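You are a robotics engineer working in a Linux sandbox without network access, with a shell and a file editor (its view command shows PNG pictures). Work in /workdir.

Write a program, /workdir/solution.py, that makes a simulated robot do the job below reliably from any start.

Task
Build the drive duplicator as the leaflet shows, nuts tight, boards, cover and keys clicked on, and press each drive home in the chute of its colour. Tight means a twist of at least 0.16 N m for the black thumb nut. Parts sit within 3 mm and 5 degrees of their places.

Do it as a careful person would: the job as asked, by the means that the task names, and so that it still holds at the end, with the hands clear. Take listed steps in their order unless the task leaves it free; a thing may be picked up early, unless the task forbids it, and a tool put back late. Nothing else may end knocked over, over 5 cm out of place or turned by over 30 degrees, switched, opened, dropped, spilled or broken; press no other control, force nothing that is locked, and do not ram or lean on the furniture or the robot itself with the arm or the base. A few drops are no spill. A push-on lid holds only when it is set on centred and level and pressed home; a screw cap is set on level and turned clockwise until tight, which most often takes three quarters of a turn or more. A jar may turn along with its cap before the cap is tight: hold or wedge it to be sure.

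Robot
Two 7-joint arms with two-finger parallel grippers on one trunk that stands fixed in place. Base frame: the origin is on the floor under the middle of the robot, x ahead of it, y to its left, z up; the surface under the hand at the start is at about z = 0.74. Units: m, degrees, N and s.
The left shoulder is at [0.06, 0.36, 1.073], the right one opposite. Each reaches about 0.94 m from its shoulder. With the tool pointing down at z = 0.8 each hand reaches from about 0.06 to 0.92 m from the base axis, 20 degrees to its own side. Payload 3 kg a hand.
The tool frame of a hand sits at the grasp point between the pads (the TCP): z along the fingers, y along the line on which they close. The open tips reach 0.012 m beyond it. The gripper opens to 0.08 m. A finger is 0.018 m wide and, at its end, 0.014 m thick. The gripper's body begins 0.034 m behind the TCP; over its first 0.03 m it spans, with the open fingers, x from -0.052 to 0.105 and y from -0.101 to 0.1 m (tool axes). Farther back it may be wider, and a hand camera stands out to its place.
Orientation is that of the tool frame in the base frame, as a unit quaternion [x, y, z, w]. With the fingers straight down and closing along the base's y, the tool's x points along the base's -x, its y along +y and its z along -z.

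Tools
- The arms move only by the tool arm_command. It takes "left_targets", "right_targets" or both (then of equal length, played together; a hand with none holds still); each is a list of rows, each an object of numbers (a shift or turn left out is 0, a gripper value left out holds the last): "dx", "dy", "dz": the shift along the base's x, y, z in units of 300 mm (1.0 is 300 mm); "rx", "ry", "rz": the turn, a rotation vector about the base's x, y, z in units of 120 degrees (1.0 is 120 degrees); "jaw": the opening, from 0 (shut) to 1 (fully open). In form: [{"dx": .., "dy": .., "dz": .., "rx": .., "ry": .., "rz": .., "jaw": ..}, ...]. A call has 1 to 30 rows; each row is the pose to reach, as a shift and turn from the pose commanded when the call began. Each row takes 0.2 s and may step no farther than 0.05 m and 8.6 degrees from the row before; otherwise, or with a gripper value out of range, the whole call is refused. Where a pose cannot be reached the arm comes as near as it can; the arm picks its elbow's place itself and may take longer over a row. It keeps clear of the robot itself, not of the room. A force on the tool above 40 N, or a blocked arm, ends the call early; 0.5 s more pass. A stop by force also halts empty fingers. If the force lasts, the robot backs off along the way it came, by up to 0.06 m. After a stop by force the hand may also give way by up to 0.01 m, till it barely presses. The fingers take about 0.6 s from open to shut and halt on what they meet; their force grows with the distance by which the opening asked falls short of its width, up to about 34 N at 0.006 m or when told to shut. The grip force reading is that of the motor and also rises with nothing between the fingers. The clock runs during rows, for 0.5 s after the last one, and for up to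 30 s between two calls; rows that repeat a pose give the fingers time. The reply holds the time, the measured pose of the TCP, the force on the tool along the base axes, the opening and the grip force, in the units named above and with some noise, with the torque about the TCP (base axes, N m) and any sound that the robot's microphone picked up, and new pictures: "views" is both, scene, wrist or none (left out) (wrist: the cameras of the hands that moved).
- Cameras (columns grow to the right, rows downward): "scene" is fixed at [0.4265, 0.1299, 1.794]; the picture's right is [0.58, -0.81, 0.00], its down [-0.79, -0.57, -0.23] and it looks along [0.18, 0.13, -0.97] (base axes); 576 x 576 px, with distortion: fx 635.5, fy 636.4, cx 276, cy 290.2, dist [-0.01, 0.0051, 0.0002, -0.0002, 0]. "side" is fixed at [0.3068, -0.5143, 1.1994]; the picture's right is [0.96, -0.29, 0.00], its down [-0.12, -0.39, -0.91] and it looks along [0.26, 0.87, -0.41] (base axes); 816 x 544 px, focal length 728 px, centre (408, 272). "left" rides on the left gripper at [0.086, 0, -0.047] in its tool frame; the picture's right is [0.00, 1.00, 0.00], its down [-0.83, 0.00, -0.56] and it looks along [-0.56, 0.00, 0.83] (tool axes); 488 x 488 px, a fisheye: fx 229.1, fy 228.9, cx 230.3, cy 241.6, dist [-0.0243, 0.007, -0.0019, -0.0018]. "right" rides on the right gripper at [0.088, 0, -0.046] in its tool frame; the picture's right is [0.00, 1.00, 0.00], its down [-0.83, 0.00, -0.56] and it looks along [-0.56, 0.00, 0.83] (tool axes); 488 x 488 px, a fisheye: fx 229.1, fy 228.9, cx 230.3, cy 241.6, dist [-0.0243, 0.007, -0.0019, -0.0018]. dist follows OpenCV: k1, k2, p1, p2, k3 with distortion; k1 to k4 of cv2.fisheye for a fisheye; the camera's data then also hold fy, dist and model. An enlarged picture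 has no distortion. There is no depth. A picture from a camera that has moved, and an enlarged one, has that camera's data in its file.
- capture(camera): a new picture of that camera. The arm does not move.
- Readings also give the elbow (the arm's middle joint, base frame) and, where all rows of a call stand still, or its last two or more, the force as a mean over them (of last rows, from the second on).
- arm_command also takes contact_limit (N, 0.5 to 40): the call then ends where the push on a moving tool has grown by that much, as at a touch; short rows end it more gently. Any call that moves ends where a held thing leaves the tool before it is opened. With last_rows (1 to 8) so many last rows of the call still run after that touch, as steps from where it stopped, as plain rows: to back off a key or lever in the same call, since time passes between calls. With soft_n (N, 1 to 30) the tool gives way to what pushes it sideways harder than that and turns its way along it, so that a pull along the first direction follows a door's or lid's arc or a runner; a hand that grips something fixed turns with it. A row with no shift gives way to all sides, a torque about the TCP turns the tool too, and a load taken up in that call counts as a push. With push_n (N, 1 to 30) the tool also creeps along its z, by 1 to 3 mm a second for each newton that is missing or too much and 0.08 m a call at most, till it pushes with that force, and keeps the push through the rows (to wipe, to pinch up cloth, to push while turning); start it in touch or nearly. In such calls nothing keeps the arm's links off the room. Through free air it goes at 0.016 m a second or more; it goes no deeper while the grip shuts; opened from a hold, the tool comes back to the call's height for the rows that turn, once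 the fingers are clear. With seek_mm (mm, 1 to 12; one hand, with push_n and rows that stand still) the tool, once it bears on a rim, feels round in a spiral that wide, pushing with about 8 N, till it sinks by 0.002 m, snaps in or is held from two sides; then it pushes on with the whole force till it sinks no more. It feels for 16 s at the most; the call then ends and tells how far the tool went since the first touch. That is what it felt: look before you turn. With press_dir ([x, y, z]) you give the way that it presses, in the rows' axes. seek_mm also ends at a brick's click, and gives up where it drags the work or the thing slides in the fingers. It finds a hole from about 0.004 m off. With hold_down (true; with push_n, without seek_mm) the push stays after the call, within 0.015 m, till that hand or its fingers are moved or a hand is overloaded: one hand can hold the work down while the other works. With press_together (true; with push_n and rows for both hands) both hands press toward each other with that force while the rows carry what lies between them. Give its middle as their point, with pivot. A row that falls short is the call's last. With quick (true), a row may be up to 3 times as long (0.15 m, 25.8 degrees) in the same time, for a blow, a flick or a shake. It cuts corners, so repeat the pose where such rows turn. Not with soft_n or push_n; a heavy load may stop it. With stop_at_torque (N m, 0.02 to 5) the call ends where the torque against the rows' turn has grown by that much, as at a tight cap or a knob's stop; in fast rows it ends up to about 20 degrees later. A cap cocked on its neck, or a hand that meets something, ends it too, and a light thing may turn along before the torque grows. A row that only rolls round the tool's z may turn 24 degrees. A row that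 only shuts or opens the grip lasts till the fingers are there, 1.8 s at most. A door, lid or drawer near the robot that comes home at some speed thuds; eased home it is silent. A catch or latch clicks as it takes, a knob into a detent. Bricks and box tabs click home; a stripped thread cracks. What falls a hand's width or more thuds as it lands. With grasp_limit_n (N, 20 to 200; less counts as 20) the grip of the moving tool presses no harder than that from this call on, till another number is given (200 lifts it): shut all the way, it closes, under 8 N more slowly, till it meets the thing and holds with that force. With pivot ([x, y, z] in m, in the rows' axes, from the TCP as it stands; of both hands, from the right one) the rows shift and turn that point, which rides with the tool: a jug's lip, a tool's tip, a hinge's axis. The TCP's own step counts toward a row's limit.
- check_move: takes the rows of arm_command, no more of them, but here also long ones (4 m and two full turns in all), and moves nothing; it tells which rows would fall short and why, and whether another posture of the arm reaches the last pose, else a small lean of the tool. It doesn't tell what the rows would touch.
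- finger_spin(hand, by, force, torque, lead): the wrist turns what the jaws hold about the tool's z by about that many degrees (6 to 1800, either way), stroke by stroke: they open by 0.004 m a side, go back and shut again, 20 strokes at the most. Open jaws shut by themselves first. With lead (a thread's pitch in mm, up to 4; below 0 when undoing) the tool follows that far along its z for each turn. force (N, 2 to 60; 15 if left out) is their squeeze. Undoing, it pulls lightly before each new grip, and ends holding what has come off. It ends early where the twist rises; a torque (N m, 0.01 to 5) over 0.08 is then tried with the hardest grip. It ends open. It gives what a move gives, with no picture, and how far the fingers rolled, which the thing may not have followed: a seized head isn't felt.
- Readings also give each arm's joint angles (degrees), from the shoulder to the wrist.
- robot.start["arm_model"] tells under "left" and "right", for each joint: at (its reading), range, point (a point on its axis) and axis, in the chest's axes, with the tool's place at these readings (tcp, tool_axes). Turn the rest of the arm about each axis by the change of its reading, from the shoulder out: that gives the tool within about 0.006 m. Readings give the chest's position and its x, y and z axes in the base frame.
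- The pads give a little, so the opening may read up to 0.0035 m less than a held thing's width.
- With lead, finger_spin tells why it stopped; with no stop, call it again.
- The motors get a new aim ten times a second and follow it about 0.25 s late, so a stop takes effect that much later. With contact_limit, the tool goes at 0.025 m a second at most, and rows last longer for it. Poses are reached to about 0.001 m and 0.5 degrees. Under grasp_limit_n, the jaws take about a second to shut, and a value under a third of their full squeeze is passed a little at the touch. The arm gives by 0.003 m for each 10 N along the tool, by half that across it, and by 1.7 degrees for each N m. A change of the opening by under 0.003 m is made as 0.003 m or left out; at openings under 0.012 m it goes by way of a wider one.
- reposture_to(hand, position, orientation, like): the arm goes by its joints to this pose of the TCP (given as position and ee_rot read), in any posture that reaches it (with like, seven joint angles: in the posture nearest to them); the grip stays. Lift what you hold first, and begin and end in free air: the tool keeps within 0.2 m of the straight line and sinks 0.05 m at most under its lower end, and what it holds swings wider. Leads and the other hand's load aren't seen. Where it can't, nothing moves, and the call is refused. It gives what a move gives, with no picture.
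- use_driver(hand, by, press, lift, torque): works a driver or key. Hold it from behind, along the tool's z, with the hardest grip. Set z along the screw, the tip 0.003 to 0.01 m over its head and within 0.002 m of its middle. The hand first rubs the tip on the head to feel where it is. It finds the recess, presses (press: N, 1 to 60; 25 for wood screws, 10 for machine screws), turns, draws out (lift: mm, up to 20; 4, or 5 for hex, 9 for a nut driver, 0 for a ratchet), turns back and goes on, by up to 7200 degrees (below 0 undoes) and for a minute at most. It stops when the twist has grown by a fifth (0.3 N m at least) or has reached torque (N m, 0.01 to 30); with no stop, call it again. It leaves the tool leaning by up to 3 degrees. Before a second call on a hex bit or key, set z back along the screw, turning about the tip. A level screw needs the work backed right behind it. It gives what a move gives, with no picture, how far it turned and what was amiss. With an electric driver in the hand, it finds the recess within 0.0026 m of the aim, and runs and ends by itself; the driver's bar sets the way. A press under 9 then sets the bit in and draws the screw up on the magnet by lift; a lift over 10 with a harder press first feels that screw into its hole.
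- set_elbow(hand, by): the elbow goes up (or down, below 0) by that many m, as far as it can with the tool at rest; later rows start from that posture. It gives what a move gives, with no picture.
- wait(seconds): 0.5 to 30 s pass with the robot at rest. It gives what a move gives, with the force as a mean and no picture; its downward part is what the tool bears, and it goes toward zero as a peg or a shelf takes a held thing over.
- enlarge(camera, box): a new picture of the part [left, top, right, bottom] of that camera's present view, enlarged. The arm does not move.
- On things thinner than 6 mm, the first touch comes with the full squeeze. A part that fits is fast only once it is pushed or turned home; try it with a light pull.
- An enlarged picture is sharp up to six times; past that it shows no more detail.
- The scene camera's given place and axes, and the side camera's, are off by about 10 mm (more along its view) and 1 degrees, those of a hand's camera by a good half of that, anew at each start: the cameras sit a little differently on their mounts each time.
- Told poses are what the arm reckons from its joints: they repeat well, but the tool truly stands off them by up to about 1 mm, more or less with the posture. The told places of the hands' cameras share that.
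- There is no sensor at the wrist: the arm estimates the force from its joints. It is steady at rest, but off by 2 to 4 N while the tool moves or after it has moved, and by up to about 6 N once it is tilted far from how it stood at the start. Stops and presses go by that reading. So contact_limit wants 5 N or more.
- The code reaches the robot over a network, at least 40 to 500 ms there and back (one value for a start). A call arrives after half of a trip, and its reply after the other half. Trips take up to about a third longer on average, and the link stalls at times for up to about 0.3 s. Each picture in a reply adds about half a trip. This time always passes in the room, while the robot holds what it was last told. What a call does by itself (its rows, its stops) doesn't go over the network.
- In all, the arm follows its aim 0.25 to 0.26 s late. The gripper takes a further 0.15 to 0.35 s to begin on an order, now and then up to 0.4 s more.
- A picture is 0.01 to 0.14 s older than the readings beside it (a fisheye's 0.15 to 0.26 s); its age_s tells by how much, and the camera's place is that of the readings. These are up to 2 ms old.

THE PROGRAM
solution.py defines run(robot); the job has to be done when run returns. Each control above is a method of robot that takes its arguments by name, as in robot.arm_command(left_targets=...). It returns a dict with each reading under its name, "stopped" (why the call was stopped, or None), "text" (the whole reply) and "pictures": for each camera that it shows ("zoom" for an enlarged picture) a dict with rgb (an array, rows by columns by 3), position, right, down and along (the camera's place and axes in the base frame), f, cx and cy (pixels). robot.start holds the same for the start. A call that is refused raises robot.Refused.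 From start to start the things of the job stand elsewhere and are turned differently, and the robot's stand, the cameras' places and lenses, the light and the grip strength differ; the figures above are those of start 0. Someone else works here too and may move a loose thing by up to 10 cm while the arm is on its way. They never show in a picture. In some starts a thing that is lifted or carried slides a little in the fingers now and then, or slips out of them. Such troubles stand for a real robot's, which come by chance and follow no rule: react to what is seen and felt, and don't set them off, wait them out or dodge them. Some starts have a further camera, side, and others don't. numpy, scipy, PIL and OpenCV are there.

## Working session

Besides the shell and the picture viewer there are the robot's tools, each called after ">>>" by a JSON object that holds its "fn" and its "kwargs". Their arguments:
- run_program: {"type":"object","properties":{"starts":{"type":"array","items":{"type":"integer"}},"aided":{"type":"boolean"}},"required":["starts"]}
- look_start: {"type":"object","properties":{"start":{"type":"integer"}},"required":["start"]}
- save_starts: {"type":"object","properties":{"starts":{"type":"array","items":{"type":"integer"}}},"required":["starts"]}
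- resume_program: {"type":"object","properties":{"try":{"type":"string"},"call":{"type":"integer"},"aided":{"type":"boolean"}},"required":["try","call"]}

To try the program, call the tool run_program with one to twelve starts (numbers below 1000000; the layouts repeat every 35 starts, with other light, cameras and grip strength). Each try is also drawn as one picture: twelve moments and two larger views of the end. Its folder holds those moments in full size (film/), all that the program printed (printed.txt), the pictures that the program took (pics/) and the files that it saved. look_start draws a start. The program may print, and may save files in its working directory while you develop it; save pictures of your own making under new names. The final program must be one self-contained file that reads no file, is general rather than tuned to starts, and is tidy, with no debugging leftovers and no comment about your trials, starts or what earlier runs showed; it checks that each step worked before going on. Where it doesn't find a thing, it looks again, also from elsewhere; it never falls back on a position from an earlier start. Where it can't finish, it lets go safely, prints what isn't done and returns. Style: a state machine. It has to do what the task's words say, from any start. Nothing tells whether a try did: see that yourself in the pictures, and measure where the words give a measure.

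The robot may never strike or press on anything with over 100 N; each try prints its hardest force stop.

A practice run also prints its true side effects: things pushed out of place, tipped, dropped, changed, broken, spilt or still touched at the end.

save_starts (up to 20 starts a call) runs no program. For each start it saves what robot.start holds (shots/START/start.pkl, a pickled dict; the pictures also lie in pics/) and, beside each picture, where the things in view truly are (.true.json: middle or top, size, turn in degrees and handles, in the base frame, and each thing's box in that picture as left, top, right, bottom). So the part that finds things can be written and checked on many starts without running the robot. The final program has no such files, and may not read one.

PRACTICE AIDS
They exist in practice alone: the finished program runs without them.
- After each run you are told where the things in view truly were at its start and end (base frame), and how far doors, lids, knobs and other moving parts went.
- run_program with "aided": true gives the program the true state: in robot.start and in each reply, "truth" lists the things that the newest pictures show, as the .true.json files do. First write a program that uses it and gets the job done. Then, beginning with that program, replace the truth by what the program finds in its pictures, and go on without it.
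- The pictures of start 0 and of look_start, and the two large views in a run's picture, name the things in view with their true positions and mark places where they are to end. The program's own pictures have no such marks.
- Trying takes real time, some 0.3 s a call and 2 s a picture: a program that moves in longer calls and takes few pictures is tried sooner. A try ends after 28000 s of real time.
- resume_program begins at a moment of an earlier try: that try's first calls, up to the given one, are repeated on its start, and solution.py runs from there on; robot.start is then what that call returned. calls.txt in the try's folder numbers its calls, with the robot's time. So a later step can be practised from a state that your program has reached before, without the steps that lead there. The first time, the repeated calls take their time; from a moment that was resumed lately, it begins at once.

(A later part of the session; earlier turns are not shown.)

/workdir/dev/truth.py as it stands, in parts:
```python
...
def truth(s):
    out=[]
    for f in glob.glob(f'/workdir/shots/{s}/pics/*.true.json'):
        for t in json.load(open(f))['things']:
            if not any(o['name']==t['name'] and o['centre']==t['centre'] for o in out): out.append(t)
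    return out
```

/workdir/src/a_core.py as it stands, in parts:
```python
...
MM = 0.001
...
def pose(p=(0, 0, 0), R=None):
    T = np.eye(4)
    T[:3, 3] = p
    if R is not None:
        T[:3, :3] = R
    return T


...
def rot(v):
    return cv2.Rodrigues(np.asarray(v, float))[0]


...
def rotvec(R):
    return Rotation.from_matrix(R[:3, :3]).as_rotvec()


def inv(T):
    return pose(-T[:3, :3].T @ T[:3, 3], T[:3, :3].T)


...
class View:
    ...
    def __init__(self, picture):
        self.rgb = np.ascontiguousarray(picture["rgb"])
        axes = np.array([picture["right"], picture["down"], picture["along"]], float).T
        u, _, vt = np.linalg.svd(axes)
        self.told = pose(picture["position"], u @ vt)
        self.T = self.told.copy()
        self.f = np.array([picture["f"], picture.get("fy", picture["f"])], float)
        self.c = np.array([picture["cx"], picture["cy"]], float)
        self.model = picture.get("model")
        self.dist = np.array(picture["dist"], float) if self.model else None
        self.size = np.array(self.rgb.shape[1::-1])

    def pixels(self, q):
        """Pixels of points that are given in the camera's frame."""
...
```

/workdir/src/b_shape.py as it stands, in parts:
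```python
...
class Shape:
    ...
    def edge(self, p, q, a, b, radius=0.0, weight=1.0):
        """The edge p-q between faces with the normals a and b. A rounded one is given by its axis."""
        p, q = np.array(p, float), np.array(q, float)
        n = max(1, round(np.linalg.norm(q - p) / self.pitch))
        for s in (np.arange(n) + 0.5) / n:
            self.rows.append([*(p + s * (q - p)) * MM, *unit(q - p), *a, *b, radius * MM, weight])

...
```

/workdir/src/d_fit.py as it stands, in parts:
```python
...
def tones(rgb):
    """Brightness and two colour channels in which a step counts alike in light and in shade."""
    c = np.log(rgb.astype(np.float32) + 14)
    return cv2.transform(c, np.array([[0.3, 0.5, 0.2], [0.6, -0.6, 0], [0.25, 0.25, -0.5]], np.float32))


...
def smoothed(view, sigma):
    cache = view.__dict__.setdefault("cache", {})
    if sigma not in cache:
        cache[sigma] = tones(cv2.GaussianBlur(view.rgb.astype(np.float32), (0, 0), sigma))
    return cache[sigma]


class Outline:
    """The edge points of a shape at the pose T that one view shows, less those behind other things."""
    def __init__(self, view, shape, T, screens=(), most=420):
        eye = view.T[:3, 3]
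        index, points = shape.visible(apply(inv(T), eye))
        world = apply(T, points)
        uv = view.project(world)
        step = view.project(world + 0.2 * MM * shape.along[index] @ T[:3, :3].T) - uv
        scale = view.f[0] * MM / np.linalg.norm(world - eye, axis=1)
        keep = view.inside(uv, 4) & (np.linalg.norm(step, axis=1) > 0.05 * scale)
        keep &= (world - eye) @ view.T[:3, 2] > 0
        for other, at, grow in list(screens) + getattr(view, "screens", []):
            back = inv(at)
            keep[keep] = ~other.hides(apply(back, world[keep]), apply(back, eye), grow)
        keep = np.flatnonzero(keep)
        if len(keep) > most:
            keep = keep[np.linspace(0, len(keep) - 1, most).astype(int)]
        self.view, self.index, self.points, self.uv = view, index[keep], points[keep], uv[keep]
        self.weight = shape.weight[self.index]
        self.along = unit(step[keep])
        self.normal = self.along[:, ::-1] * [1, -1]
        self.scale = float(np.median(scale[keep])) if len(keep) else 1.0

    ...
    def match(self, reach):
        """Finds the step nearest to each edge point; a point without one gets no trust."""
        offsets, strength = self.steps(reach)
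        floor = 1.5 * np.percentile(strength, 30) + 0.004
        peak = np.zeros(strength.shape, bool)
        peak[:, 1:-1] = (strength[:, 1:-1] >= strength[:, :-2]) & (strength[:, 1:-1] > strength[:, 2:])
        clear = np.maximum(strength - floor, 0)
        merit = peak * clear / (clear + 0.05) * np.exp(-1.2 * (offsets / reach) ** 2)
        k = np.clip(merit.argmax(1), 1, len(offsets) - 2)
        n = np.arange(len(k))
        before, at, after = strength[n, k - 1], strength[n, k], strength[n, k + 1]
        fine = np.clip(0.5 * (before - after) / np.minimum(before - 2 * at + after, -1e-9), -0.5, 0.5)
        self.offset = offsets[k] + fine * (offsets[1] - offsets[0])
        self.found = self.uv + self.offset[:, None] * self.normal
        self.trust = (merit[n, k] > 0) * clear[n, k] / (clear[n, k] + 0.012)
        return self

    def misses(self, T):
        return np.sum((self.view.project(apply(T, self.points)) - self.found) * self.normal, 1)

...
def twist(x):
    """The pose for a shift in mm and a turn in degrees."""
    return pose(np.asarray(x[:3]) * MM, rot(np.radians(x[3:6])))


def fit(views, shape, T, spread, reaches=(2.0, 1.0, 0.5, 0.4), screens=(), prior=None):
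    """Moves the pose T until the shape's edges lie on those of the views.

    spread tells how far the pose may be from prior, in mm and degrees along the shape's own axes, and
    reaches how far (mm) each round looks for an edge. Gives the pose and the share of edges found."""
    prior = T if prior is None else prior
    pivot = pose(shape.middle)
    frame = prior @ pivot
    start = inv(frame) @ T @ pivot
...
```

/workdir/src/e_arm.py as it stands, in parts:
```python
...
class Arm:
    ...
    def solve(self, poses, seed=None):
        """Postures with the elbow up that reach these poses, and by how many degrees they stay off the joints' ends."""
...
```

```bash
cd /workdir && for f in build.py exp_lib.py ld.py truth.py feas.py e6.py; do echo "#### $f"; cat dev/$f; done; ls shots/0 shots/0/pics; cat shots/0/pics/*scene*.true.json | head -c 3000
```

```text
#### build.py
import sys,glob
parts=sorted(glob.glob('/workdir/src/*.py'))
if len(sys.argv)>1 and sys.argv[1].endswith('.py'):
    parts=[p for p in parts if not p.split('/')[-1].startswith('z')]+['/workdir/dev/exp_lib.py']+sys.argv[1:]
open('/workdir/solution.py','w').write('\n\n'.join(open(p).read().strip('\n')+'\n' for p in parts))
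#### exp_lib.py

import pickle, time
class Dev:
    def __init__(s, robot):
        s.r=robot; s.last=dict(robot.start); s.log=[]; s.t0=time.time()
        s.cmd={h:s.pose(h) for h in HANDS}
        s.lens={c:View(p) for c,p in robot.start.get('pictures',{}).items()}
        s.n=0
    def pose(s,h):
        return pose(s.last[h+'_position'],Rotation.from_quat(s.last[h+'_ee_rot']).as_matrix())
    def upd(s,r):
        s.last.update({k:v for k,v in r.items()}); return r
    def go(s,h,*Ts,jaw=None,step=0.04,ang=8.0,hold=0,show=False,**kw):
        way=[];A=s.cmd[h]
        for T in Ts:
            n=max(1,math.ceil(np.linalg.norm(T[:3,3]-A[:3,3])/step-1e-6),math.ceil(angle_between(A,T)/ang-1e-6))
            way+=[blend(A,T,(i+1)/n) for i in range(n)];A=T
        way+=[way[-1]]*hold
        while way:
            part,way=way[:30],way[30:]
            A=s.cmd[h];rows=[]
            for T in part:
                d=(T[:3,3]-A[:3,3])/0.3;v=np.degrees(rotvec(T[:3,:3]@A[:3,:3].T))/120
                row=dict(zip(['dx','dy','dz','rx','ry','rz'],map(float,[*d,*v])))
                if jaw is not None: row['jaw']=float(jaw/0.08)
                rows.append(row)
            r=s.upd(s.r.arm_command(**{h+'_targets':rows},**kw))
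            s.cmd[h]=part[-1]
            e=s.pose(h)[:3,3]-s.cmd[h][:3,3]
            if show or r['stopped'] or np.linalg.norm(e)>0.003:
                print('go',h,'t=%.1f'%r['clock'],'stopped',r['stopped'],'p',np.round(s.pose(h)[:3,3]*1000,1),'err',np.round(e*1000,1),'%.2f'%angle_between(s.pose(h),s.cmd[h]),'F',r[h+'_ft_force'],'M',r[h+'_moment'],'w',r[h+'_grip_width'],r[h+'_gripper_force'],s.extra(r))
            if r['stopped'] or np.linalg.norm(e)>0.003 or 'push_n' in kw or 'soft_n' in kw:
                s.cmd[h]=s.pose(h); break
        return r
    def extra(s,r):
        return ' | '.join(l for l in r['text'].split('\n') if not l.startswith(('left_','right_','chest','clock','left joints','right joints','stops so','hardest','stopped in')))
    def keep(s,tag,cam,pic,r):
        rec=dict(tag=tag,cam=cam,pic=pic,tool={h:s.pose(h) for h in HANDS},w={h:s.last[h+'_grip_width'] for h in HANDS},q={h:s.last[h+'_joint angles'] for h in HANDS},truth=r.get('truth'))
        pickle.dump(rec,open('p%03d_%s.pkl'%(s.n,tag),'wb')); s.n+=1
        return View(pic)
    def snap(s,tag,cam):
        r=s.r.capture(camera=cam); return s.keep(tag,cam,r['pictures'][cam],r)
    def zoom(s,tag,cam,centre,radius):
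        L=s.lens[cam]
        if cam in HANDS:
            m=inv(pose(s.r.start[cam+'_position'],Rotation.from_quat(s.r.start[cam+'_ee_rot']).as_matrix()))@L.told
            L.T=s.pose(cam)@m
        u=L.project(centre);h=radius*L.f[0]/np.linalg.norm(centre-L.T[:3,3]);w=h*L.size[0]/L.size[1]
        u=np.clip(u,[w,h],L.size-[w,h])
        r=s.r.enlarge(camera=cam,box=[int(u[0]-w),int(u[1]-h),int(u[0]+w),int(u[1]+h)])
        return s.keep(tag,cam,r['pictures']['zoom'],r)
    def find(s,name,k=0):
        t=[t for t in s.r.start['truth'] if t['name']==name][k]
        return pose([*t['centre'][:2],0.74],rot_z(t['yaw']))
def look_pose(target,yaw,pitch,dist,down=0.0):
    """tool pose whose camera looks at target from dist"""
    R=tool_down(yaw,pitch); a=np.array([-0.5618,0,0.8273]);d=np.array([-0.8273,0,-0.5618])
    a=a*math.cos(math.radians(down))+d*math.sin(math.radians(down))
    return pose(np.array(target)-R@(np.array([0.087,0,-0.047])+a*dist),R)
def rep(d,h,T):
    q,m=Arm(h,d.r.start).solve(T)
    r=d.upd(d.r.reposture_to(hand=h,position=list(map(float,T[:3,3])),orientation=list(map(float,Rotation.from_matrix(T[:3,:3]).as_quat())),like=list(map(float,q[0]))))
    d.cmd[h]=T; return r
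#### ld.py
import sys,glob,pickle
sys.path.insert(0,'/workdir/dev')
for _p in sorted(glob.glob('/workdir/src/*.py')):
    if not _p.split('/')[-1].startswith('z'): exec(compile(open(_p).read(),_p,'exec'))
from mont import mont
np.set_printoptions(precision=3,suppress=True,linewidth=170)
def recs(run,pat='*',start='*'):
    out=[]
    for f in sorted(glob.glob(f'/workdir/runs/{int(run):03d}_start{start}/p[0-9]*_{pat}.pkl')):
        r=pickle.load(open(f,'rb')); r['v']=View(r['pic']); r['n']=int(f.split('/')[-1][1:].split('_')[0]); out.append(r)
    return out
def bgr(v): return np.ascontiguousarray((v.rgb if hasattr(v,'rgb') else v)[...,::-1])
def lab(im,t):
    im=im.copy(); cv2.putText(im,str(t),(3,14),0,0.5,(255,0,255),1); return im
def draw(v,items,im=None,match=False):
    im=bgr(v).copy() if im is None else im
    for shape,T,*scr in items:
        o=Outline(v,shape,T,scr[0] if scr else (),most=3000)
        if len(o.index)<1: continue
        o.match(max(2,0.5*o.scale))
        for u,f,t in zip(o.uv,o.offset,o.trust):
            ok=abs(f)<0.7+0.25*o.scale and t>0.3
            x,y=int(round(u[0])),int(round(u[1]))
            im[y:y+1,x:x+1]=(255,0,255) if ok else (0,255,255)
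    return im
def ortho(v,T,x0,x1,y0,y1,z,res,grid=5,plane='xy'):
    xs=np.arange(x0,x1,res);ys=np.arange(y1,y0,-res);X,Y=np.meshgrid(xs,ys);Z=np.full(X.shape,z)
    G=np.stack({'xy':[X,Y,Z],'xz':[X,Z,Y],'yz':[Z,X,Y]}[plane],-1)*MM
    uv=v.project(apply(T,G)).astype(np.float32)
    im=cv2.remap(bgr(v),uv[...,0],uv[...,1],cv2.INTER_CUBIC)
    im=(255*(im/255.)**0.75).astype(np.uint8)
    if grid:
        for x in np.arange(math.ceil(x0/grid)*grid,x1,grid):
            for y in np.arange(math.ceil(y0/grid)*grid,y1,grid):
                cv2.drawMarker(im,(int(round((x-x0)/res)),int(round((y1-y)/res))),(255,0,255),cv2.MARKER_CROSS,3)
            if x%(2*grid)==0: cv2.putText(im,'%g'%x,(int((x-x0)/res)-8,im.shape[0]-3),0,0.4,(255,0,255),1)
        for y in np.arange(math.ceil(y0/grid)*grid,y1,grid): cv2.putText(im,'%g'%y,(0,int((y1-y)/res)+4),0,0.4,(255,0,255),1)
    return im
def truthpose(r,name,k=0):
    t=[t for t in r['truth'] if t['name']==name][k]
    return pose([*t['centre'][:2],t['foot_top_z'][0]],rot_z(t['yaw']))
#### truth.py
import json,glob,os
def truth(s):
    out=[]
    for f in glob.glob(f'/workdir/shots/{s}/pics/*.true.json'):
        for t in json.load(open(f))['things']:
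            if not any(o['name']==t['name'] and o['centre']==t['centre'] for o in out): out.append(t)
    return out
#### feas.py
exec(open('/workdir/dev/ld.py').read())
from truth import truth
import time
NAMES={'duplicator base':BASE,'orange drive chute':ORANGE_CHUTE,'teal drive chute':TEAL_CHUTE,'clamp bar':CLAMP,'connector board':CONNECTOR,'target drive':ORANGE_DRIVE,'source drive':TEAL_DRIVE,'black thumb nut':NUT,'switch board':SWITCH,'display module':DISPLAY,'switch cover':COVER,'white key cap':WHITE_KEY,'red key cap':RED_KEY,'yellow key cap':YELLOW_KEY}
def things_of(tr): return [Thing(NAMES[t['name']],pose([*t['centre'][:2],t['foot_top_z'][0]],rot_z(t['yaw']))) for t in tr if t['name'] in NAMES]
def best(arm,kind,T,obs,gap,rise,own):
    poses=[T@place(yaw=t)@g.T for g in kind.grips for t in kind.turns]
    q,c=pose_costs(arm,poses,rise); q=q.reshape(len(kind.grips),-1,7); c=c.reshape(len(kind.grips),-1); out=[]
    for g,qs,cs in zip(kind.grips,q,c):
        b=np.inf
        for i in np.argsort(cs):
            if cs[i]>=b: break
            b=min(b,cs[i]+room_cost(arm,qs[i],obs,min(0.08,g.width+gap),rise))
        out.append(b)
    return np.array(out),c.min(1)
if __name__=='__main__':
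  for s in map(int,sys.argv[1:]):
    st=pickle.load(open(f'/workdir/shots/{s}/start.pkl','rb')); arms={h:Arm(h,st) for h in HANDS}
    th=things_of(truth(s)); base=[t for t in th if t.kind is BASE][0]; line=[];t0=time.time()
    for grp in LEAFLET:
        seats=list(grp)
        while seats:
            res=[];why={}
            obs=Obstacles(np.vstack([apply(t.T,t.kind.shape.skin) for t in th]),0.74,0.72)
            for seat in seats:
                for t in th:
                    if t.kind is seat.kind and not t.seat:
                        o2=Obstacles(np.vstack([apply(u.T,u.kind.shape.skin) for u in th if u is not t]),0.74,0.72)
                        for h in HANDS:
                            a,ar=best(arms[h],t.kind,t.T,obs,0.008,0.05,t); b,br=best(arms[h],t.kind,shifted(base.T@seat.T,seat.early*UP),o2,0.003,seat.entry+0.02,t)
                            c=a+b+[g.cost for g in t.kind.grips]; i=c.argmin(); res.append((c[i],h,seat,t,t.kind.grips[i])); why[seat,t,h]='%s:%d/%d,%d/%d'%(h[0],np.isfinite(a).sum(),np.isfinite(ar).sum(),np.isfinite(b).sum(),np.isfinite(br).sum())
            if not res: break
            c,h,seat,t,g=min(res,key=lambda r:r[0])
            if np.isfinite(c): line.append('%s %s%.0f/w%d p%d'%(seat.kind.name[:2]+seat.kind.name.split()[-1][:2],h[0],c,g.width*1e3,g.pitch))
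            else: line.append('\n   !!%s %s %s\n  '%(seat.name,t.T[:2,3],[why[seat,t,h] for h in HANDS]))
            t.seat=seat;t.T=base.T@seat.T;seats.remove(seat)
    print(s,'%.0fs'%(time.time()-t0),' | '.join(line),flush=True)
#### e6.py
def run(robot):
    d=Dev(robot); h='right'
    D=d.find('target drive'); y=yaw_of(D)
    def probe(tag,yaw,off,lat,zlow,jaw=0.0,z0=0.875):
        p=apply(D,[lat*MM,-(13+off)*MM,0]); R=tool_down(yaw)
        d.go(h,pose([*d.cmd[h][:2,3],0.915],d.cmd[h][:3,:3]),jaw=jaw); rep(d,h,pose([*p[:2],0.915],R))
        r=d.go(h,pose([*p[:2],z0],R),hold=1,contact_limit=6)
        if not r['stopped']: r=d.go(h,pose([*p[:2],zlow],R),contact_limit=6)
        print('PROBE',tag,off,lat,'top is %.1f behind TCP'%((0.891-r[h+'_position'][2])*1e3),r['stopped'] and 'touch',r[h+'_ft_force'])
    rep(d,'left',pose([0.35,0.4,1.05],tool_down(0)))
    rep(d,h,pose([0.55,-0.1,1.0],tool_down(y+90)))
    d.go(h,d.cmd[h],jaw=0,hold=3)
    k=round(D[0,3]*1000)
    if k==674:
        for off,lat in [(56,0),(46,65),(46,80),(46,100),(30,80),(30,92),(30,110),(30,135),(22,110),(14,140),(14,148),(14,155)]: probe('back',y+90,off,lat,0.80)
    if k==711:
        for off,lat in [(14,75),(18,75),(22,75),(30,75),(46,75),(56,75),(30,100),(22,135),(30,135),(60,0),(80,0),(100,0),(110,0)]: probe('camera',y-90,off,lat,0.81)
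    if k==706:
        for off in (10,12,14,16,18,20,22,24,26,30): probe('finger',y,off,0,0.85,z0=0.905)
        for off in (90,98,104): probe('end',y,off,0,0.83)
shots/0:
pics
start.pkl

shots/0/pics:
000_left.json
000_left.png
000_left.true.json
000_right.json
000_right.png
000_right.true.json
000_scene.json
000_scene.png
000_scene.true.json
000_side.json
000_side.png
000_side.true.json
{"time_s": 0.0, "things": [{"name": "duplicator base", "centre": [0.637, 0.275, 0.759], "size": [0.208, 0.15, 0.039], "yaw": -87.0, "tilt": 0, "foot_top_z": [0.74, 0.779], "box": [191, 214, 345, 353]}, {"name": "orange drive chute", "centre": [0.751, 0.283, 0.766], "size": [0.196, 0.035, 0.052], "yaw": -90.0, "tilt": 0, "foot_top_z": [0.74, 0.792], "box": [252, 188, 356, 264]}, {"name": "teal drive chute", "centre": [0.825, 0.225, 0.766], "size": [0.196, 0.035, 0.052], "yaw": -85.0, "tilt": 0, "foot_top_z": [0.74, 0.792], "box": [302, 176, 411, 245]}, {"name": "clamp bar", "centre": [0.414, 0.524, 0.747], "size": [0.02, 0.064, 0.015], "yaw": 52.0, "tilt": 0, "foot_top_z": [0.74, 0.755], "box": [46, 294, 84, 318]}, {"name": "clamp bar", "centre": [0.467, 0.417, 0.747], "size": [0.02, 0.064, 0.015], "yaw": 78.0, "tilt": 0, "foot_top_z": [0.74, 0.755], "box": [116, 299, 155, 334]}, {"name": "connector board", "centre": [0.458, 0.033, 0.747], "size": [0.09, 0.026, 0.015], "yaw": 11.0, "tilt": 0, "foot_top_z": [0.74, 0.755], "box": [311, 431, 348, 493]}, {"name": "target drive", "centre": [0.674, 0.072, 0.817], "size": [0.102, 0.026, 0.147], "yaw": -119.0, "tilt": 0, "foot_top_z": [0.744, 0.891], "box": [364, 283, 428, 364]}, {"name": "connector board", "centre": [0.565, -0.017, 0.747], "size": [0.09, 0.026, 0.015], "yaw": -179.0, "tilt": 0, "foot_top_z": [0.74, 0.755], "box": [380, 394, 417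, 438]}, {"name": "source drive", "centre": [0.719, 0.047, 0.817], "size": [0.102, 0.026, 0.147], "yaw": -119.0, "tilt": 0, "foot_top_z": [0.744, 0.891], "box": [396, 267, 460, 349]}, {"name": "black thumb nut", "centre": [0.832, 0.089, 0.746], "size": [0.024, 0.024, 0.012], "yaw": -109.0, "tilt": 0, "foot_top_z": [0.74, 0.752], "box": [419, 243, 434, 259]}, {"name": "black thumb nut", "centre": [0.453, 0.143, 0.746], "size": [0.024, 0.024, 0.012], "yaw": 93.0, "tilt": 0, "foot_top_z": [0.74, 0.752], "box": [263, 416, 278, 431]}, {"name": "switch board", "centre": [0.844, 0.598, 0.751], "size": [0.12, 0.032, 0.022], "yaw": 48.0, "tilt": 0, "foot_top_z": [0.74, 0.762], "box": [169, 55, 201, 120]}, {"name": "display module", "centre": [0.449, 0.277, 0.748], "size": [0.042, 0.018, 0.017], "yaw": 18.0, "tilt": 0, "foot_top_z": [0.74, 0.757], "box": [189, 361, 209, 391]}, {"name": "switch cover", "centre": [0.596, 0.556, 0.748], "size": [0.127, 0.039, 0.016], "yaw": 84.0, "tilt": 0, "foot_top_z": [0.74, 0.756], "box": [81, 176, 153, 241]}, {"name": "white key cap", "centre": [0.529, 0.225, 0.746], "size": [0.015, 0.015, 0.011], "yaw": 67.0, "tilt": 0, "foot_top_z": [0.74, 0.751], "box": [251, 348, 260, 358]}, {"name": "red key cap", "centre": [0.688, 0.42, 0.746], "size": [0.015, 0.015, 0.011], "yaw": -158.0, "tilt": 0, "foot_top_z": [0.74, 0.751], "box": [210, 205, 220, 215]}]}
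```

View /workdir/start0/pics/000_scene.png

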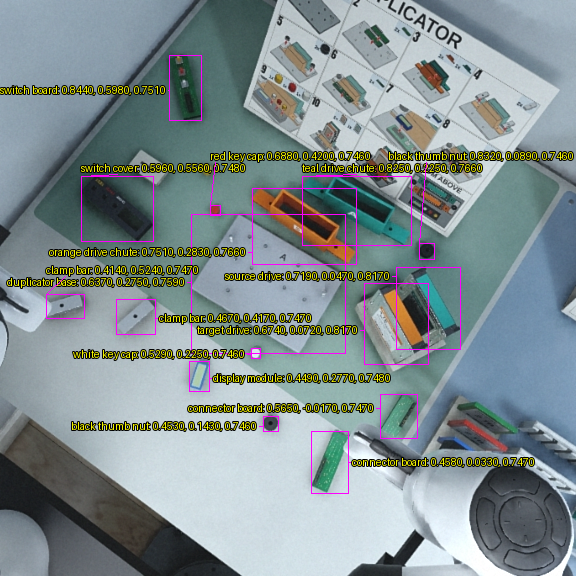

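View /workdir/start0/pics/000_side.png

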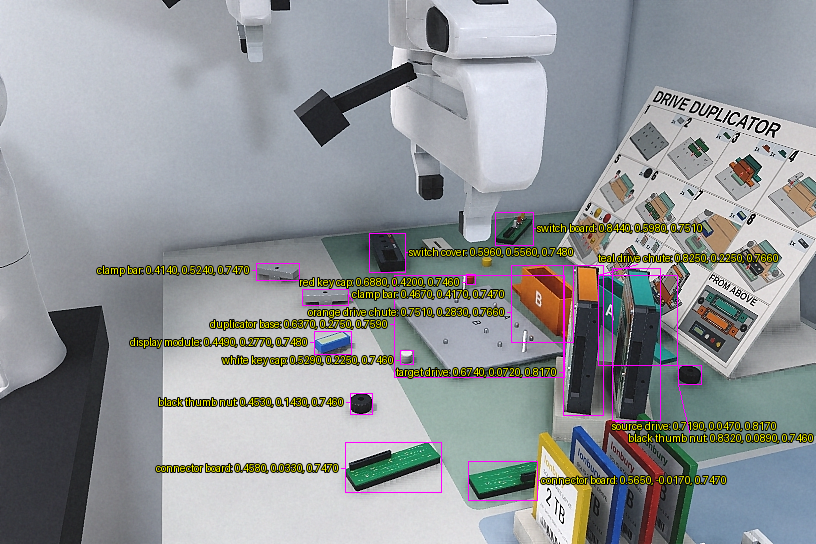

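View /workdir/start0/pics/000_right.png

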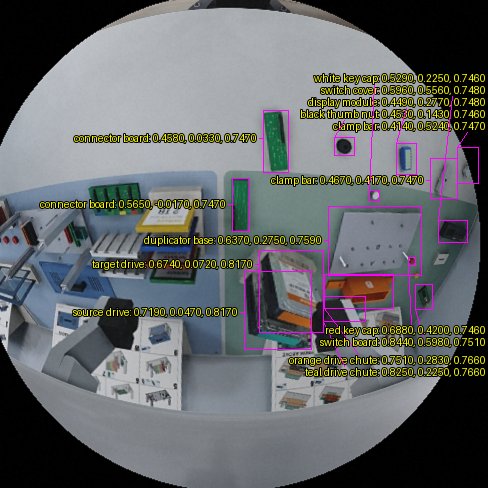

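```bash
cd /workdir && cat > dev/stat.py <<'EOF'
from truth import truth
import numpy as np, collections
D=collections.defaultdict(list)
for s in range(35):
    tr=truth(s)
    for t in tr: D[t['name']].append((s,*t['centre'][:2],t['yaw']))
for n,v in D.items():
    v=np.array(v); print(n,len(v),'x',v[:,1].min(),v[:,1].max(),'y',v[:,2].min(),v[:,2].max())
for n in ('source drive','target drive','duplicator base'):
    print(n,' '.join('%d:(%.2f,%.2f,%d)'%r for r in D[n]))
EOF
cd dev && python3 stat.py; ls ../v | head -80
```

```text
duplicator base 35 x 0.444 0.687 y 0.01 0.275
orange drive chute 35 x 0.727 0.824 y 0.053 0.283
teal drive chute 35 x 0.804 0.918 y 0.079 0.246
clamp bar 70 x 0.402 0.937 y 0.178 0.578
connector board 70 x 0.365 0.821 y -0.216 0.21
target drive 35 x 0.674 0.863 y -0.169 0.072
source drive 35 x 0.719 0.914 y -0.172 0.047
black thumb nut 70 x 0.388 0.917 y -0.256 0.313
switch board 35 x 0.385 0.907 y 0.231 0.598
display module 35 x 0.414 0.843 y 0.168 0.546
switch cover 35 x 0.337 0.922 y 0.137 0.556
white key cap 35 x 0.45 0.853 y -0.074 0.525
red key cap 35 x 0.416 0.857 y 0.036 0.549
source drive 0:(0.72,0.05,-119) 1:(0.86,-0.11,-73) 2:(0.87,-0.08,-83) 3:(0.81,-0.02,-84) 4:(0.86,-0.10,-90) 5:(0.76,-0.03,-89) 6:(0.79,-0.10,-94) 7:(0.82,-0.05,-76) 8:(0.87,-0.11,-75) 9:(0.82,-0.16,-93) 10:(0.91,-0.07,-102) 11:(0.85,-0.15,-90) 12:(0.87,-0.11,-88) 13:(0.77,-0.12,-73) 14:(0.85,-0.03,-82) 15:(0.77,-0.14,-120) 16:(0.79,-0.06,-87) 17:(0.83,-0.06,-67) 18:(0.79,-0.05,-104) 19:(0.86,-0.10,-93) 20:(0.81,-0.02,-88) 21:(0.83,-0.04,-85) 22:(0.81,-0.04,-102) 23:(0.83,-0.17,-94) 24:(0.81,0.01,-86) 25:(0.80,-0.08,-78) 26:(0.82,-0.10,-58) 27:(0.78,-0.10,-114) 28:(0.81,-0.04,-90) 29:(0.83,-0.08,-91) 30:(0.85,-0.15,-81) 31:(0.87,-0.12,-89) 32:(0.81,-0.04,-111) 33:(0.76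,-0.02,-105) 34:(0.79,-0.05,-54)
target drive 0:(0.67,0.07,-119) 1:(0.81,-0.12,-73) 2:(0.82,-0.09,-83) 3:(0.76,-0.03,-84) 4:(0.80,-0.10,-90) 5:(0.71,-0.03,-89) 6:(0.74,-0.10,-94) 7:(0.77,-0.06,-76) 8:(0.82,-0.12,-75) 9:(0.77,-0.15,-93) 10:(0.86,-0.06,-102) 11:(0.80,-0.15,-90) 12:(0.82,-0.12,-88) 13:(0.72,-0.13,-73) 14:(0.80,-0.04,-82) 15:(0.72,-0.12,-120) 16:(0.74,-0.06,-87) 17:(0.78,-0.08,-67) 18:(0.74,-0.03,-104) 19:(0.81,-0.10,-93) 20:(0.76,-0.02,-88) 21:(0.78,-0.04,-85) 22:(0.76,-0.03,-102) 23:(0.78,-0.17,-94) 24:(0.76,0.01,-86) 25:(0.74,-0.09,-78) 26:(0.77,-0.13,-58) 27:(0.73,-0.07,-114) 28:(0.76,-0.04,-90) 29:(0.78,-0.08,-91) 30:(0.80,-0.16,-81) 31:(0.81,-0.12,-89) 32:(0.76,-0.03,-111) 33:(0.71,-0.00,-105) 34:(0.75,-0.08,-54)
duplicator base 0:(0.64,0.28,-87) 1:(0.68,0.13,-92) 2:(0.66,0.14,-94) 3:(0.63,0.14,98) 4:(0.61,0.10,-19) 5:(0.64,0.15,-90) 6:(0.59,0.12,-95) 7:(0.67,0.19,-85) 8:(0.65,0.12,-99) 9:(0.66,0.12,-86) 10:(0.67,0.14,-90) 11:(0.67,0.11,-95) 12:(0.66,0.01,0) 13:(0.63,0.15,-87) 14:(0.66,0.17,-81) 15:(0.52,0.10,-60) 16:(0.63,0.17,-99) 17:(0.65,0.17,-90) 18:(0.61,0.16,-90) 19:(0.64,0.12,-92) 20:(0.65,0.17,-90) 21:(0.60,0.16,-9) 22:(0.44,0.17,-173) 23:(0.67,0.13,-87) 24:(0.61,0.23,-97) 25:(0.60,0.09,-87) 26:(0.66,0.17,-90) 27:(0.63,0.17,-94) 28:(0.60,0.16,-95) 29:(0.60,0.10,-83) 30:(0.67,0.09,-93) 31:(0.54,0.09,3) 32:(0.61,0.16,-90) 33:(0.69,0.23,-92) 34:(0.63,0.16,-96)
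a.png
b.png
scenes0.png
scenes1.png
scenes2.png
scenes3.png
```

```bash
cd /workdir && python3 - <<'EOF'
import re
p='src/d_fit.py'; s=open(p).read()
i=s.index('def fit(views')
s=s[:i]+'''def adjust(views, shape, placing, x, spread, reaches, screens):
    """Changes the numbers x until the shape's edges, at the poses placing(x, view), lie on those of the views.

    spread tells how far each number may be from nought, and reaches how far (mm) each round looks for an
    edge. Gives the numbers and the share of the edges that were found."""
    stiff = np.diag(1 / np.asarray(spread, float) ** 2)
    for reach in tuple(reaches) + (None,):
        outlines = [Outline(view, shape, placing(x, view), screens) for view in views]
        outlines = [o.match(max(2.0, (reach or 0.5) * o.scale)) for o in outlines if len(o.index) >= 8]
        if not outlines:
            return x, 0.0
        for _ in range(3 if reach else 0):
            normal, pull = stiff.copy(), stiff @ x
            for o in outlines:
                r = o.misses(placing(x, o.view))
                J = np.stack([o.misses(placing(x + 0.02 * e, o.view)) - r for e in np.eye(len(x))], 1) / 0.02
                w = o.weight * o.trust / (1 + (r / (0.3 * o.reach)) ** 2) ** 2
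                w *= min(1.0, 24 / len(r)) / (0.25 ** 2 + (0.06 * o.scale) ** 2)
                normal += J.T @ (J * w[:, None])
                pull += J.T @ (w * r)
            x = x - np.linalg.solve(normal, pull)
    found, total = np.sum([o.support() for o in outlines], 0)
    return x, found / total


def fit(views, shape, T, spread, reaches=(2.0, 1.0, 0.5, 0.4), screens=(), prior=None):
    """The shape's pose, sought from T on, and its share of edges found.

    spread tells how far it may be from prior, in mm and degrees along the shape's own axes."""
    pivot, back = pose(shape.middle), pose(-shape.middle)
    frame = (T if prior is None else prior) @ pivot
    x, support = adjust(views, shape, lambda x, view: frame @ twist(x) @ back, untwist(inv(frame) @ T @ pivot),
                        spread, reaches, screens)
    return frame @ twist(x) @ back, support
'''
s=s.replace('''    return pose(np.asarray(x[:3]) * MM, rot(np.radians(x[3:6])))
''','''    return pose(np.asarray(x[:3]) * MM, rot(np.radians(x[3:6])))


def untwist(T):
    return np.r_[T[:3, 3] / MM, np.degrees(rotvec(T))]
''')
s=s.replace("        self.offset = offsets[k] + fine","        self.reach, self.offset = reach, offsets[k] + fine")
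s=s.replace('getattr(view, "screens", [])','view.screens')
s=s.replace('''    cache = view.__dict__.setdefault("cache", {})
    if sigma not in cache:
        cache[sigma] = tones(cv2.GaussianBlur(view.rgb.astype(np.float32), (0, 0), sigma))
    return cache[sigma]''','''    if sigma not in view.smoothed:
        view.smoothed[sigma] = tones(cv2.GaussianBlur(view.rgb.astype(np.float32), (0, 0), sigma))
    return view.smoothed[sigma]''')
open(p,'w').write(s)
p='src/a_core.py'; s=open(p).read()
s=s.replace('''        self.size = np.array(self.rgb.shape[1::-1])
''','''        self.size = np.array(self.rgb.shape[1::-1])
        self.screens, self.smoothed = [], {}
''')
open(p,'w').write(s)
EOF
cat dev/e4.py | head -60; cat runs/011_start0/calls.txt | head -20; python3 -c "
import pickle
s=pickle.load(open('shots/0/start.pkl','rb')); print(s.keys()); print(s['arm_model']['left']['range'], s['arm_model']['right']['range']); print(s['text'][:1500] if 'text' in s else '')"
```

```text
def run(robot):
    d=Dev(robot)
    T=robot.start['truth']
    b=[t for t in T if t['name']=='duplicator base'][0]['centre']
    key={444:22,523:15,660:14}[round(b[0]*1000)]
    d.go('right',pose([0.3,-0.6,1.05],tool_down(0)))
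    def orbit(h,name,pt,rad,dist,views,subs=(),P=None):
        if P is None:
            r=robot.capture(camera='scene')
            ts=[t for t in r['truth'] if t['name']==name]
            if not ts: return
            ts.sort(key=lambda t:np.hypot(t['centre'][0]-0.55,t['centre'][1]-0.25)); t=ts[0]
            P=pose([*t['centre'][:2],0.74],rot_z(t['yaw']))
        c=apply(P,pt)
        cur=None
        for y,p in views:
            G=look_pose(c,y,p,dist); A=d.cmd[h]; zz=max(0.9,G[2,3])
            way=[pose([*A[:2,3],max(A[2,3],zz)],A[:3,:3]),pose([*G[:2,3],zz],G[:3,:3]),G] if cur is None else [G]
            r=d.go(h,*way,hold=2); cur=y
            if r['stopped']: return
            tag=name.split()[0]+name.split()[-1]
            d.zoom(tag,h,c,rad)
            for q,rr in subs: d.zoom(tag+'z',h,apply(P,q),rr)
        A=d.cmd[h]; 
        d.go(h,pose([*A[:2,3],max(0.95,A[2,3])],A[:3,:3]),pose([0.4,0.35 if h=='left' else -0.35,1.0],tool_down(-30 if h=='left' else 30)))
        t0=d.last['clock'];q0=d.last[h+'_joint angles']
        r=d.upd(robot.set_elbow(hand=h,by=0.2)); print('elbow',r['clock']-t0,q0,r[h+'_joint angles'],d.extra(r))
    V=[(70,10),(20,20),(-20,-34),(-60,15),(-110,5),(-160,-5)]
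    V2=[(60,0),(10,15),(-30,-34),(-70,10),(-120,-15)]
    h='left'
    d.go(h,pose([0.35,0.4,1.05],tool_down(0)))
    if key==22:
        S=[([x*MM,y*MM,0.012],0.026) for x,y in [(-52,27),(-80,27),(47,27),(80,27),(-48,-45),(37,-50)]]
        orbit(h,'duplicator base',[0,0,0.01],0.115,0.19,[(70,-10),(20,5),(-20,-34),(-70,5),(-120,0),(-170,-5)],[([x*MM,y*MM,0.012],0.048) for x,y in [(-62,27),(60,27),(-60,-50),(60,-50)]])
        orbit(h,'clamp bar',[0,0,0.008],0.036,0.15,V)
        orbit(h,'connector board',[0,0,0.008],0.05,0.15,V2,[([-0.022,0.005,0.01],0.028)])
        orbit(h,'black thumb nut',[0,0,0.006],0.018,0.15,V2)
        orbit(h,'white key cap',[0,0,0.005],0.016,0.15,V2)
    if key==14:
        orbit(h,'display module',[0,0,0.01],0.026,0.14,V)
        orbit(h,'switch board',[0,0,0.01],0.068,0.15,V[:5],[([-0.033,0,0.01],0.033),([0.03,0,0.01],0.034)])
        orbit(h,'red key cap',[0,0,0.005],0.016,0.15,V2[:4])
        d.go(h,pose([0.35,0.4,1.05],tool_down(0)))
        for cam in('scene','side'):
            for p,rr in [((0.72,0.49,0.745),0.05),((0.82,-0.03,0.8),0.1),((0.99,0.2,0.85),0.25),((0.65,-0.25,0.78),0.16)]: d.zoom('ctx',cam,np.array(p),rr)
    if key==15:
        orbit(h,'orange drive chute',[0,0,0.03],0.11,0.2,[(50,0),(10,10),(-20,-10),(-50,5)],[([s*0.06,0,0.03],0.055) for s in(-1,1)])
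        d.go(h,pose([0.35,0.4,1.05],tool_down(0)))
        orbit('right','target drive',[0,0.01,0.14],0.075,0.16,[(-60,0),(-20,-25),(20,10),(70,0),(110,-10)],[([0,0.02,0.06],0.09)])
    print('real',time.time()-d.t0,time.ctime())
1 1.3 s reposture_to
2 2.8 s reposture_to
3 4.9 s arm_command
4 6.2 s arm_command
5 8.4 s reposture_to
6 11.0 s arm_command
7 14.7 s arm_command
8 16.2 s arm_command
9 17.7 s reposture_to
10 20.3 s arm_command
11 22.6 s arm_command
12 23.8 s arm_command
13 24.9 s reposture_to
14 27.4 s arm_command
15 31.1 s arm_command
16 32.5 s arm_command
17 33.6 s reposture_to
18 36.1 s arm_command
19 39.9 s arm_command
20 41.4 s arm_command
dict_keys(['stopped', 'text', 'clock', 'left_position', 'left_ee_rot', 'left_ft_force', 'left_moment', 'left_grip_width', 'left_gripper_force', 'left_joint angles', 'left_elbow', 'right_position', 'right_ee_rot', 'right_ft_force', 'right_moment', 'right_grip_width', 'right_gripper_force', 'right_joint angles', 'right_elbow', 'chest position', 'chest axes', 'pictures', 'arm_model'])
[[-164.0, 164.0], [-99.0, 99.0], [-164.0, 164.0], [6.0, 174.0], [-164.0, 164.0], [-33.0, 179.0], [-209.0, 119.0]] [[-164.0, 164.0], [-99.0, 99.0], [-164.0, 164.0], [6.0, 174.0], [-164.0, 164.0], [-33.0, 179.0], [-209.0, 119.0]]
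clock: 0.0
left_position: [0.398, 0.4877, 1.0843]
left_ee_rot: [0.0, 1.0, 0.0, 0.0]
left_ft_force: [0.0, 0.0, 0.0]
left_moment: [0.0, 0.0, 0.0]
left_grip_width: 0.0799
left_gripper_force: 0.1
left_joint angles: [-22.8, -34.2, 1.9, 149.5, 1.2, 64.7, -21.7]
left_elbow: [-0.04, 0.3148, 1.3811]
right_position: [0.484, -0.0356, 1.0299]
right_ee_rot: [0.0, 1.0, 0.0, 0.0]
right_ft_force: [0.0, 0.0, 0.0]
right_moment: [0.0, 0.0, 0.0]
right_grip_width: 0.0799
right_gripper_force: 0.1
right_joint angles: [33.0, 0.2, 4.4, 124.6, 0.0, 55.1, 37.5]
right_elbow: [0.1259, -0.3091, 1.3889]
chest position: [-0.0, 0.0, 1.0728]
chest axes: [[1.0, 0.0, 0.0], [0.0, 1.0, 0.0], [0.0, 0.0, 1.0]]
```

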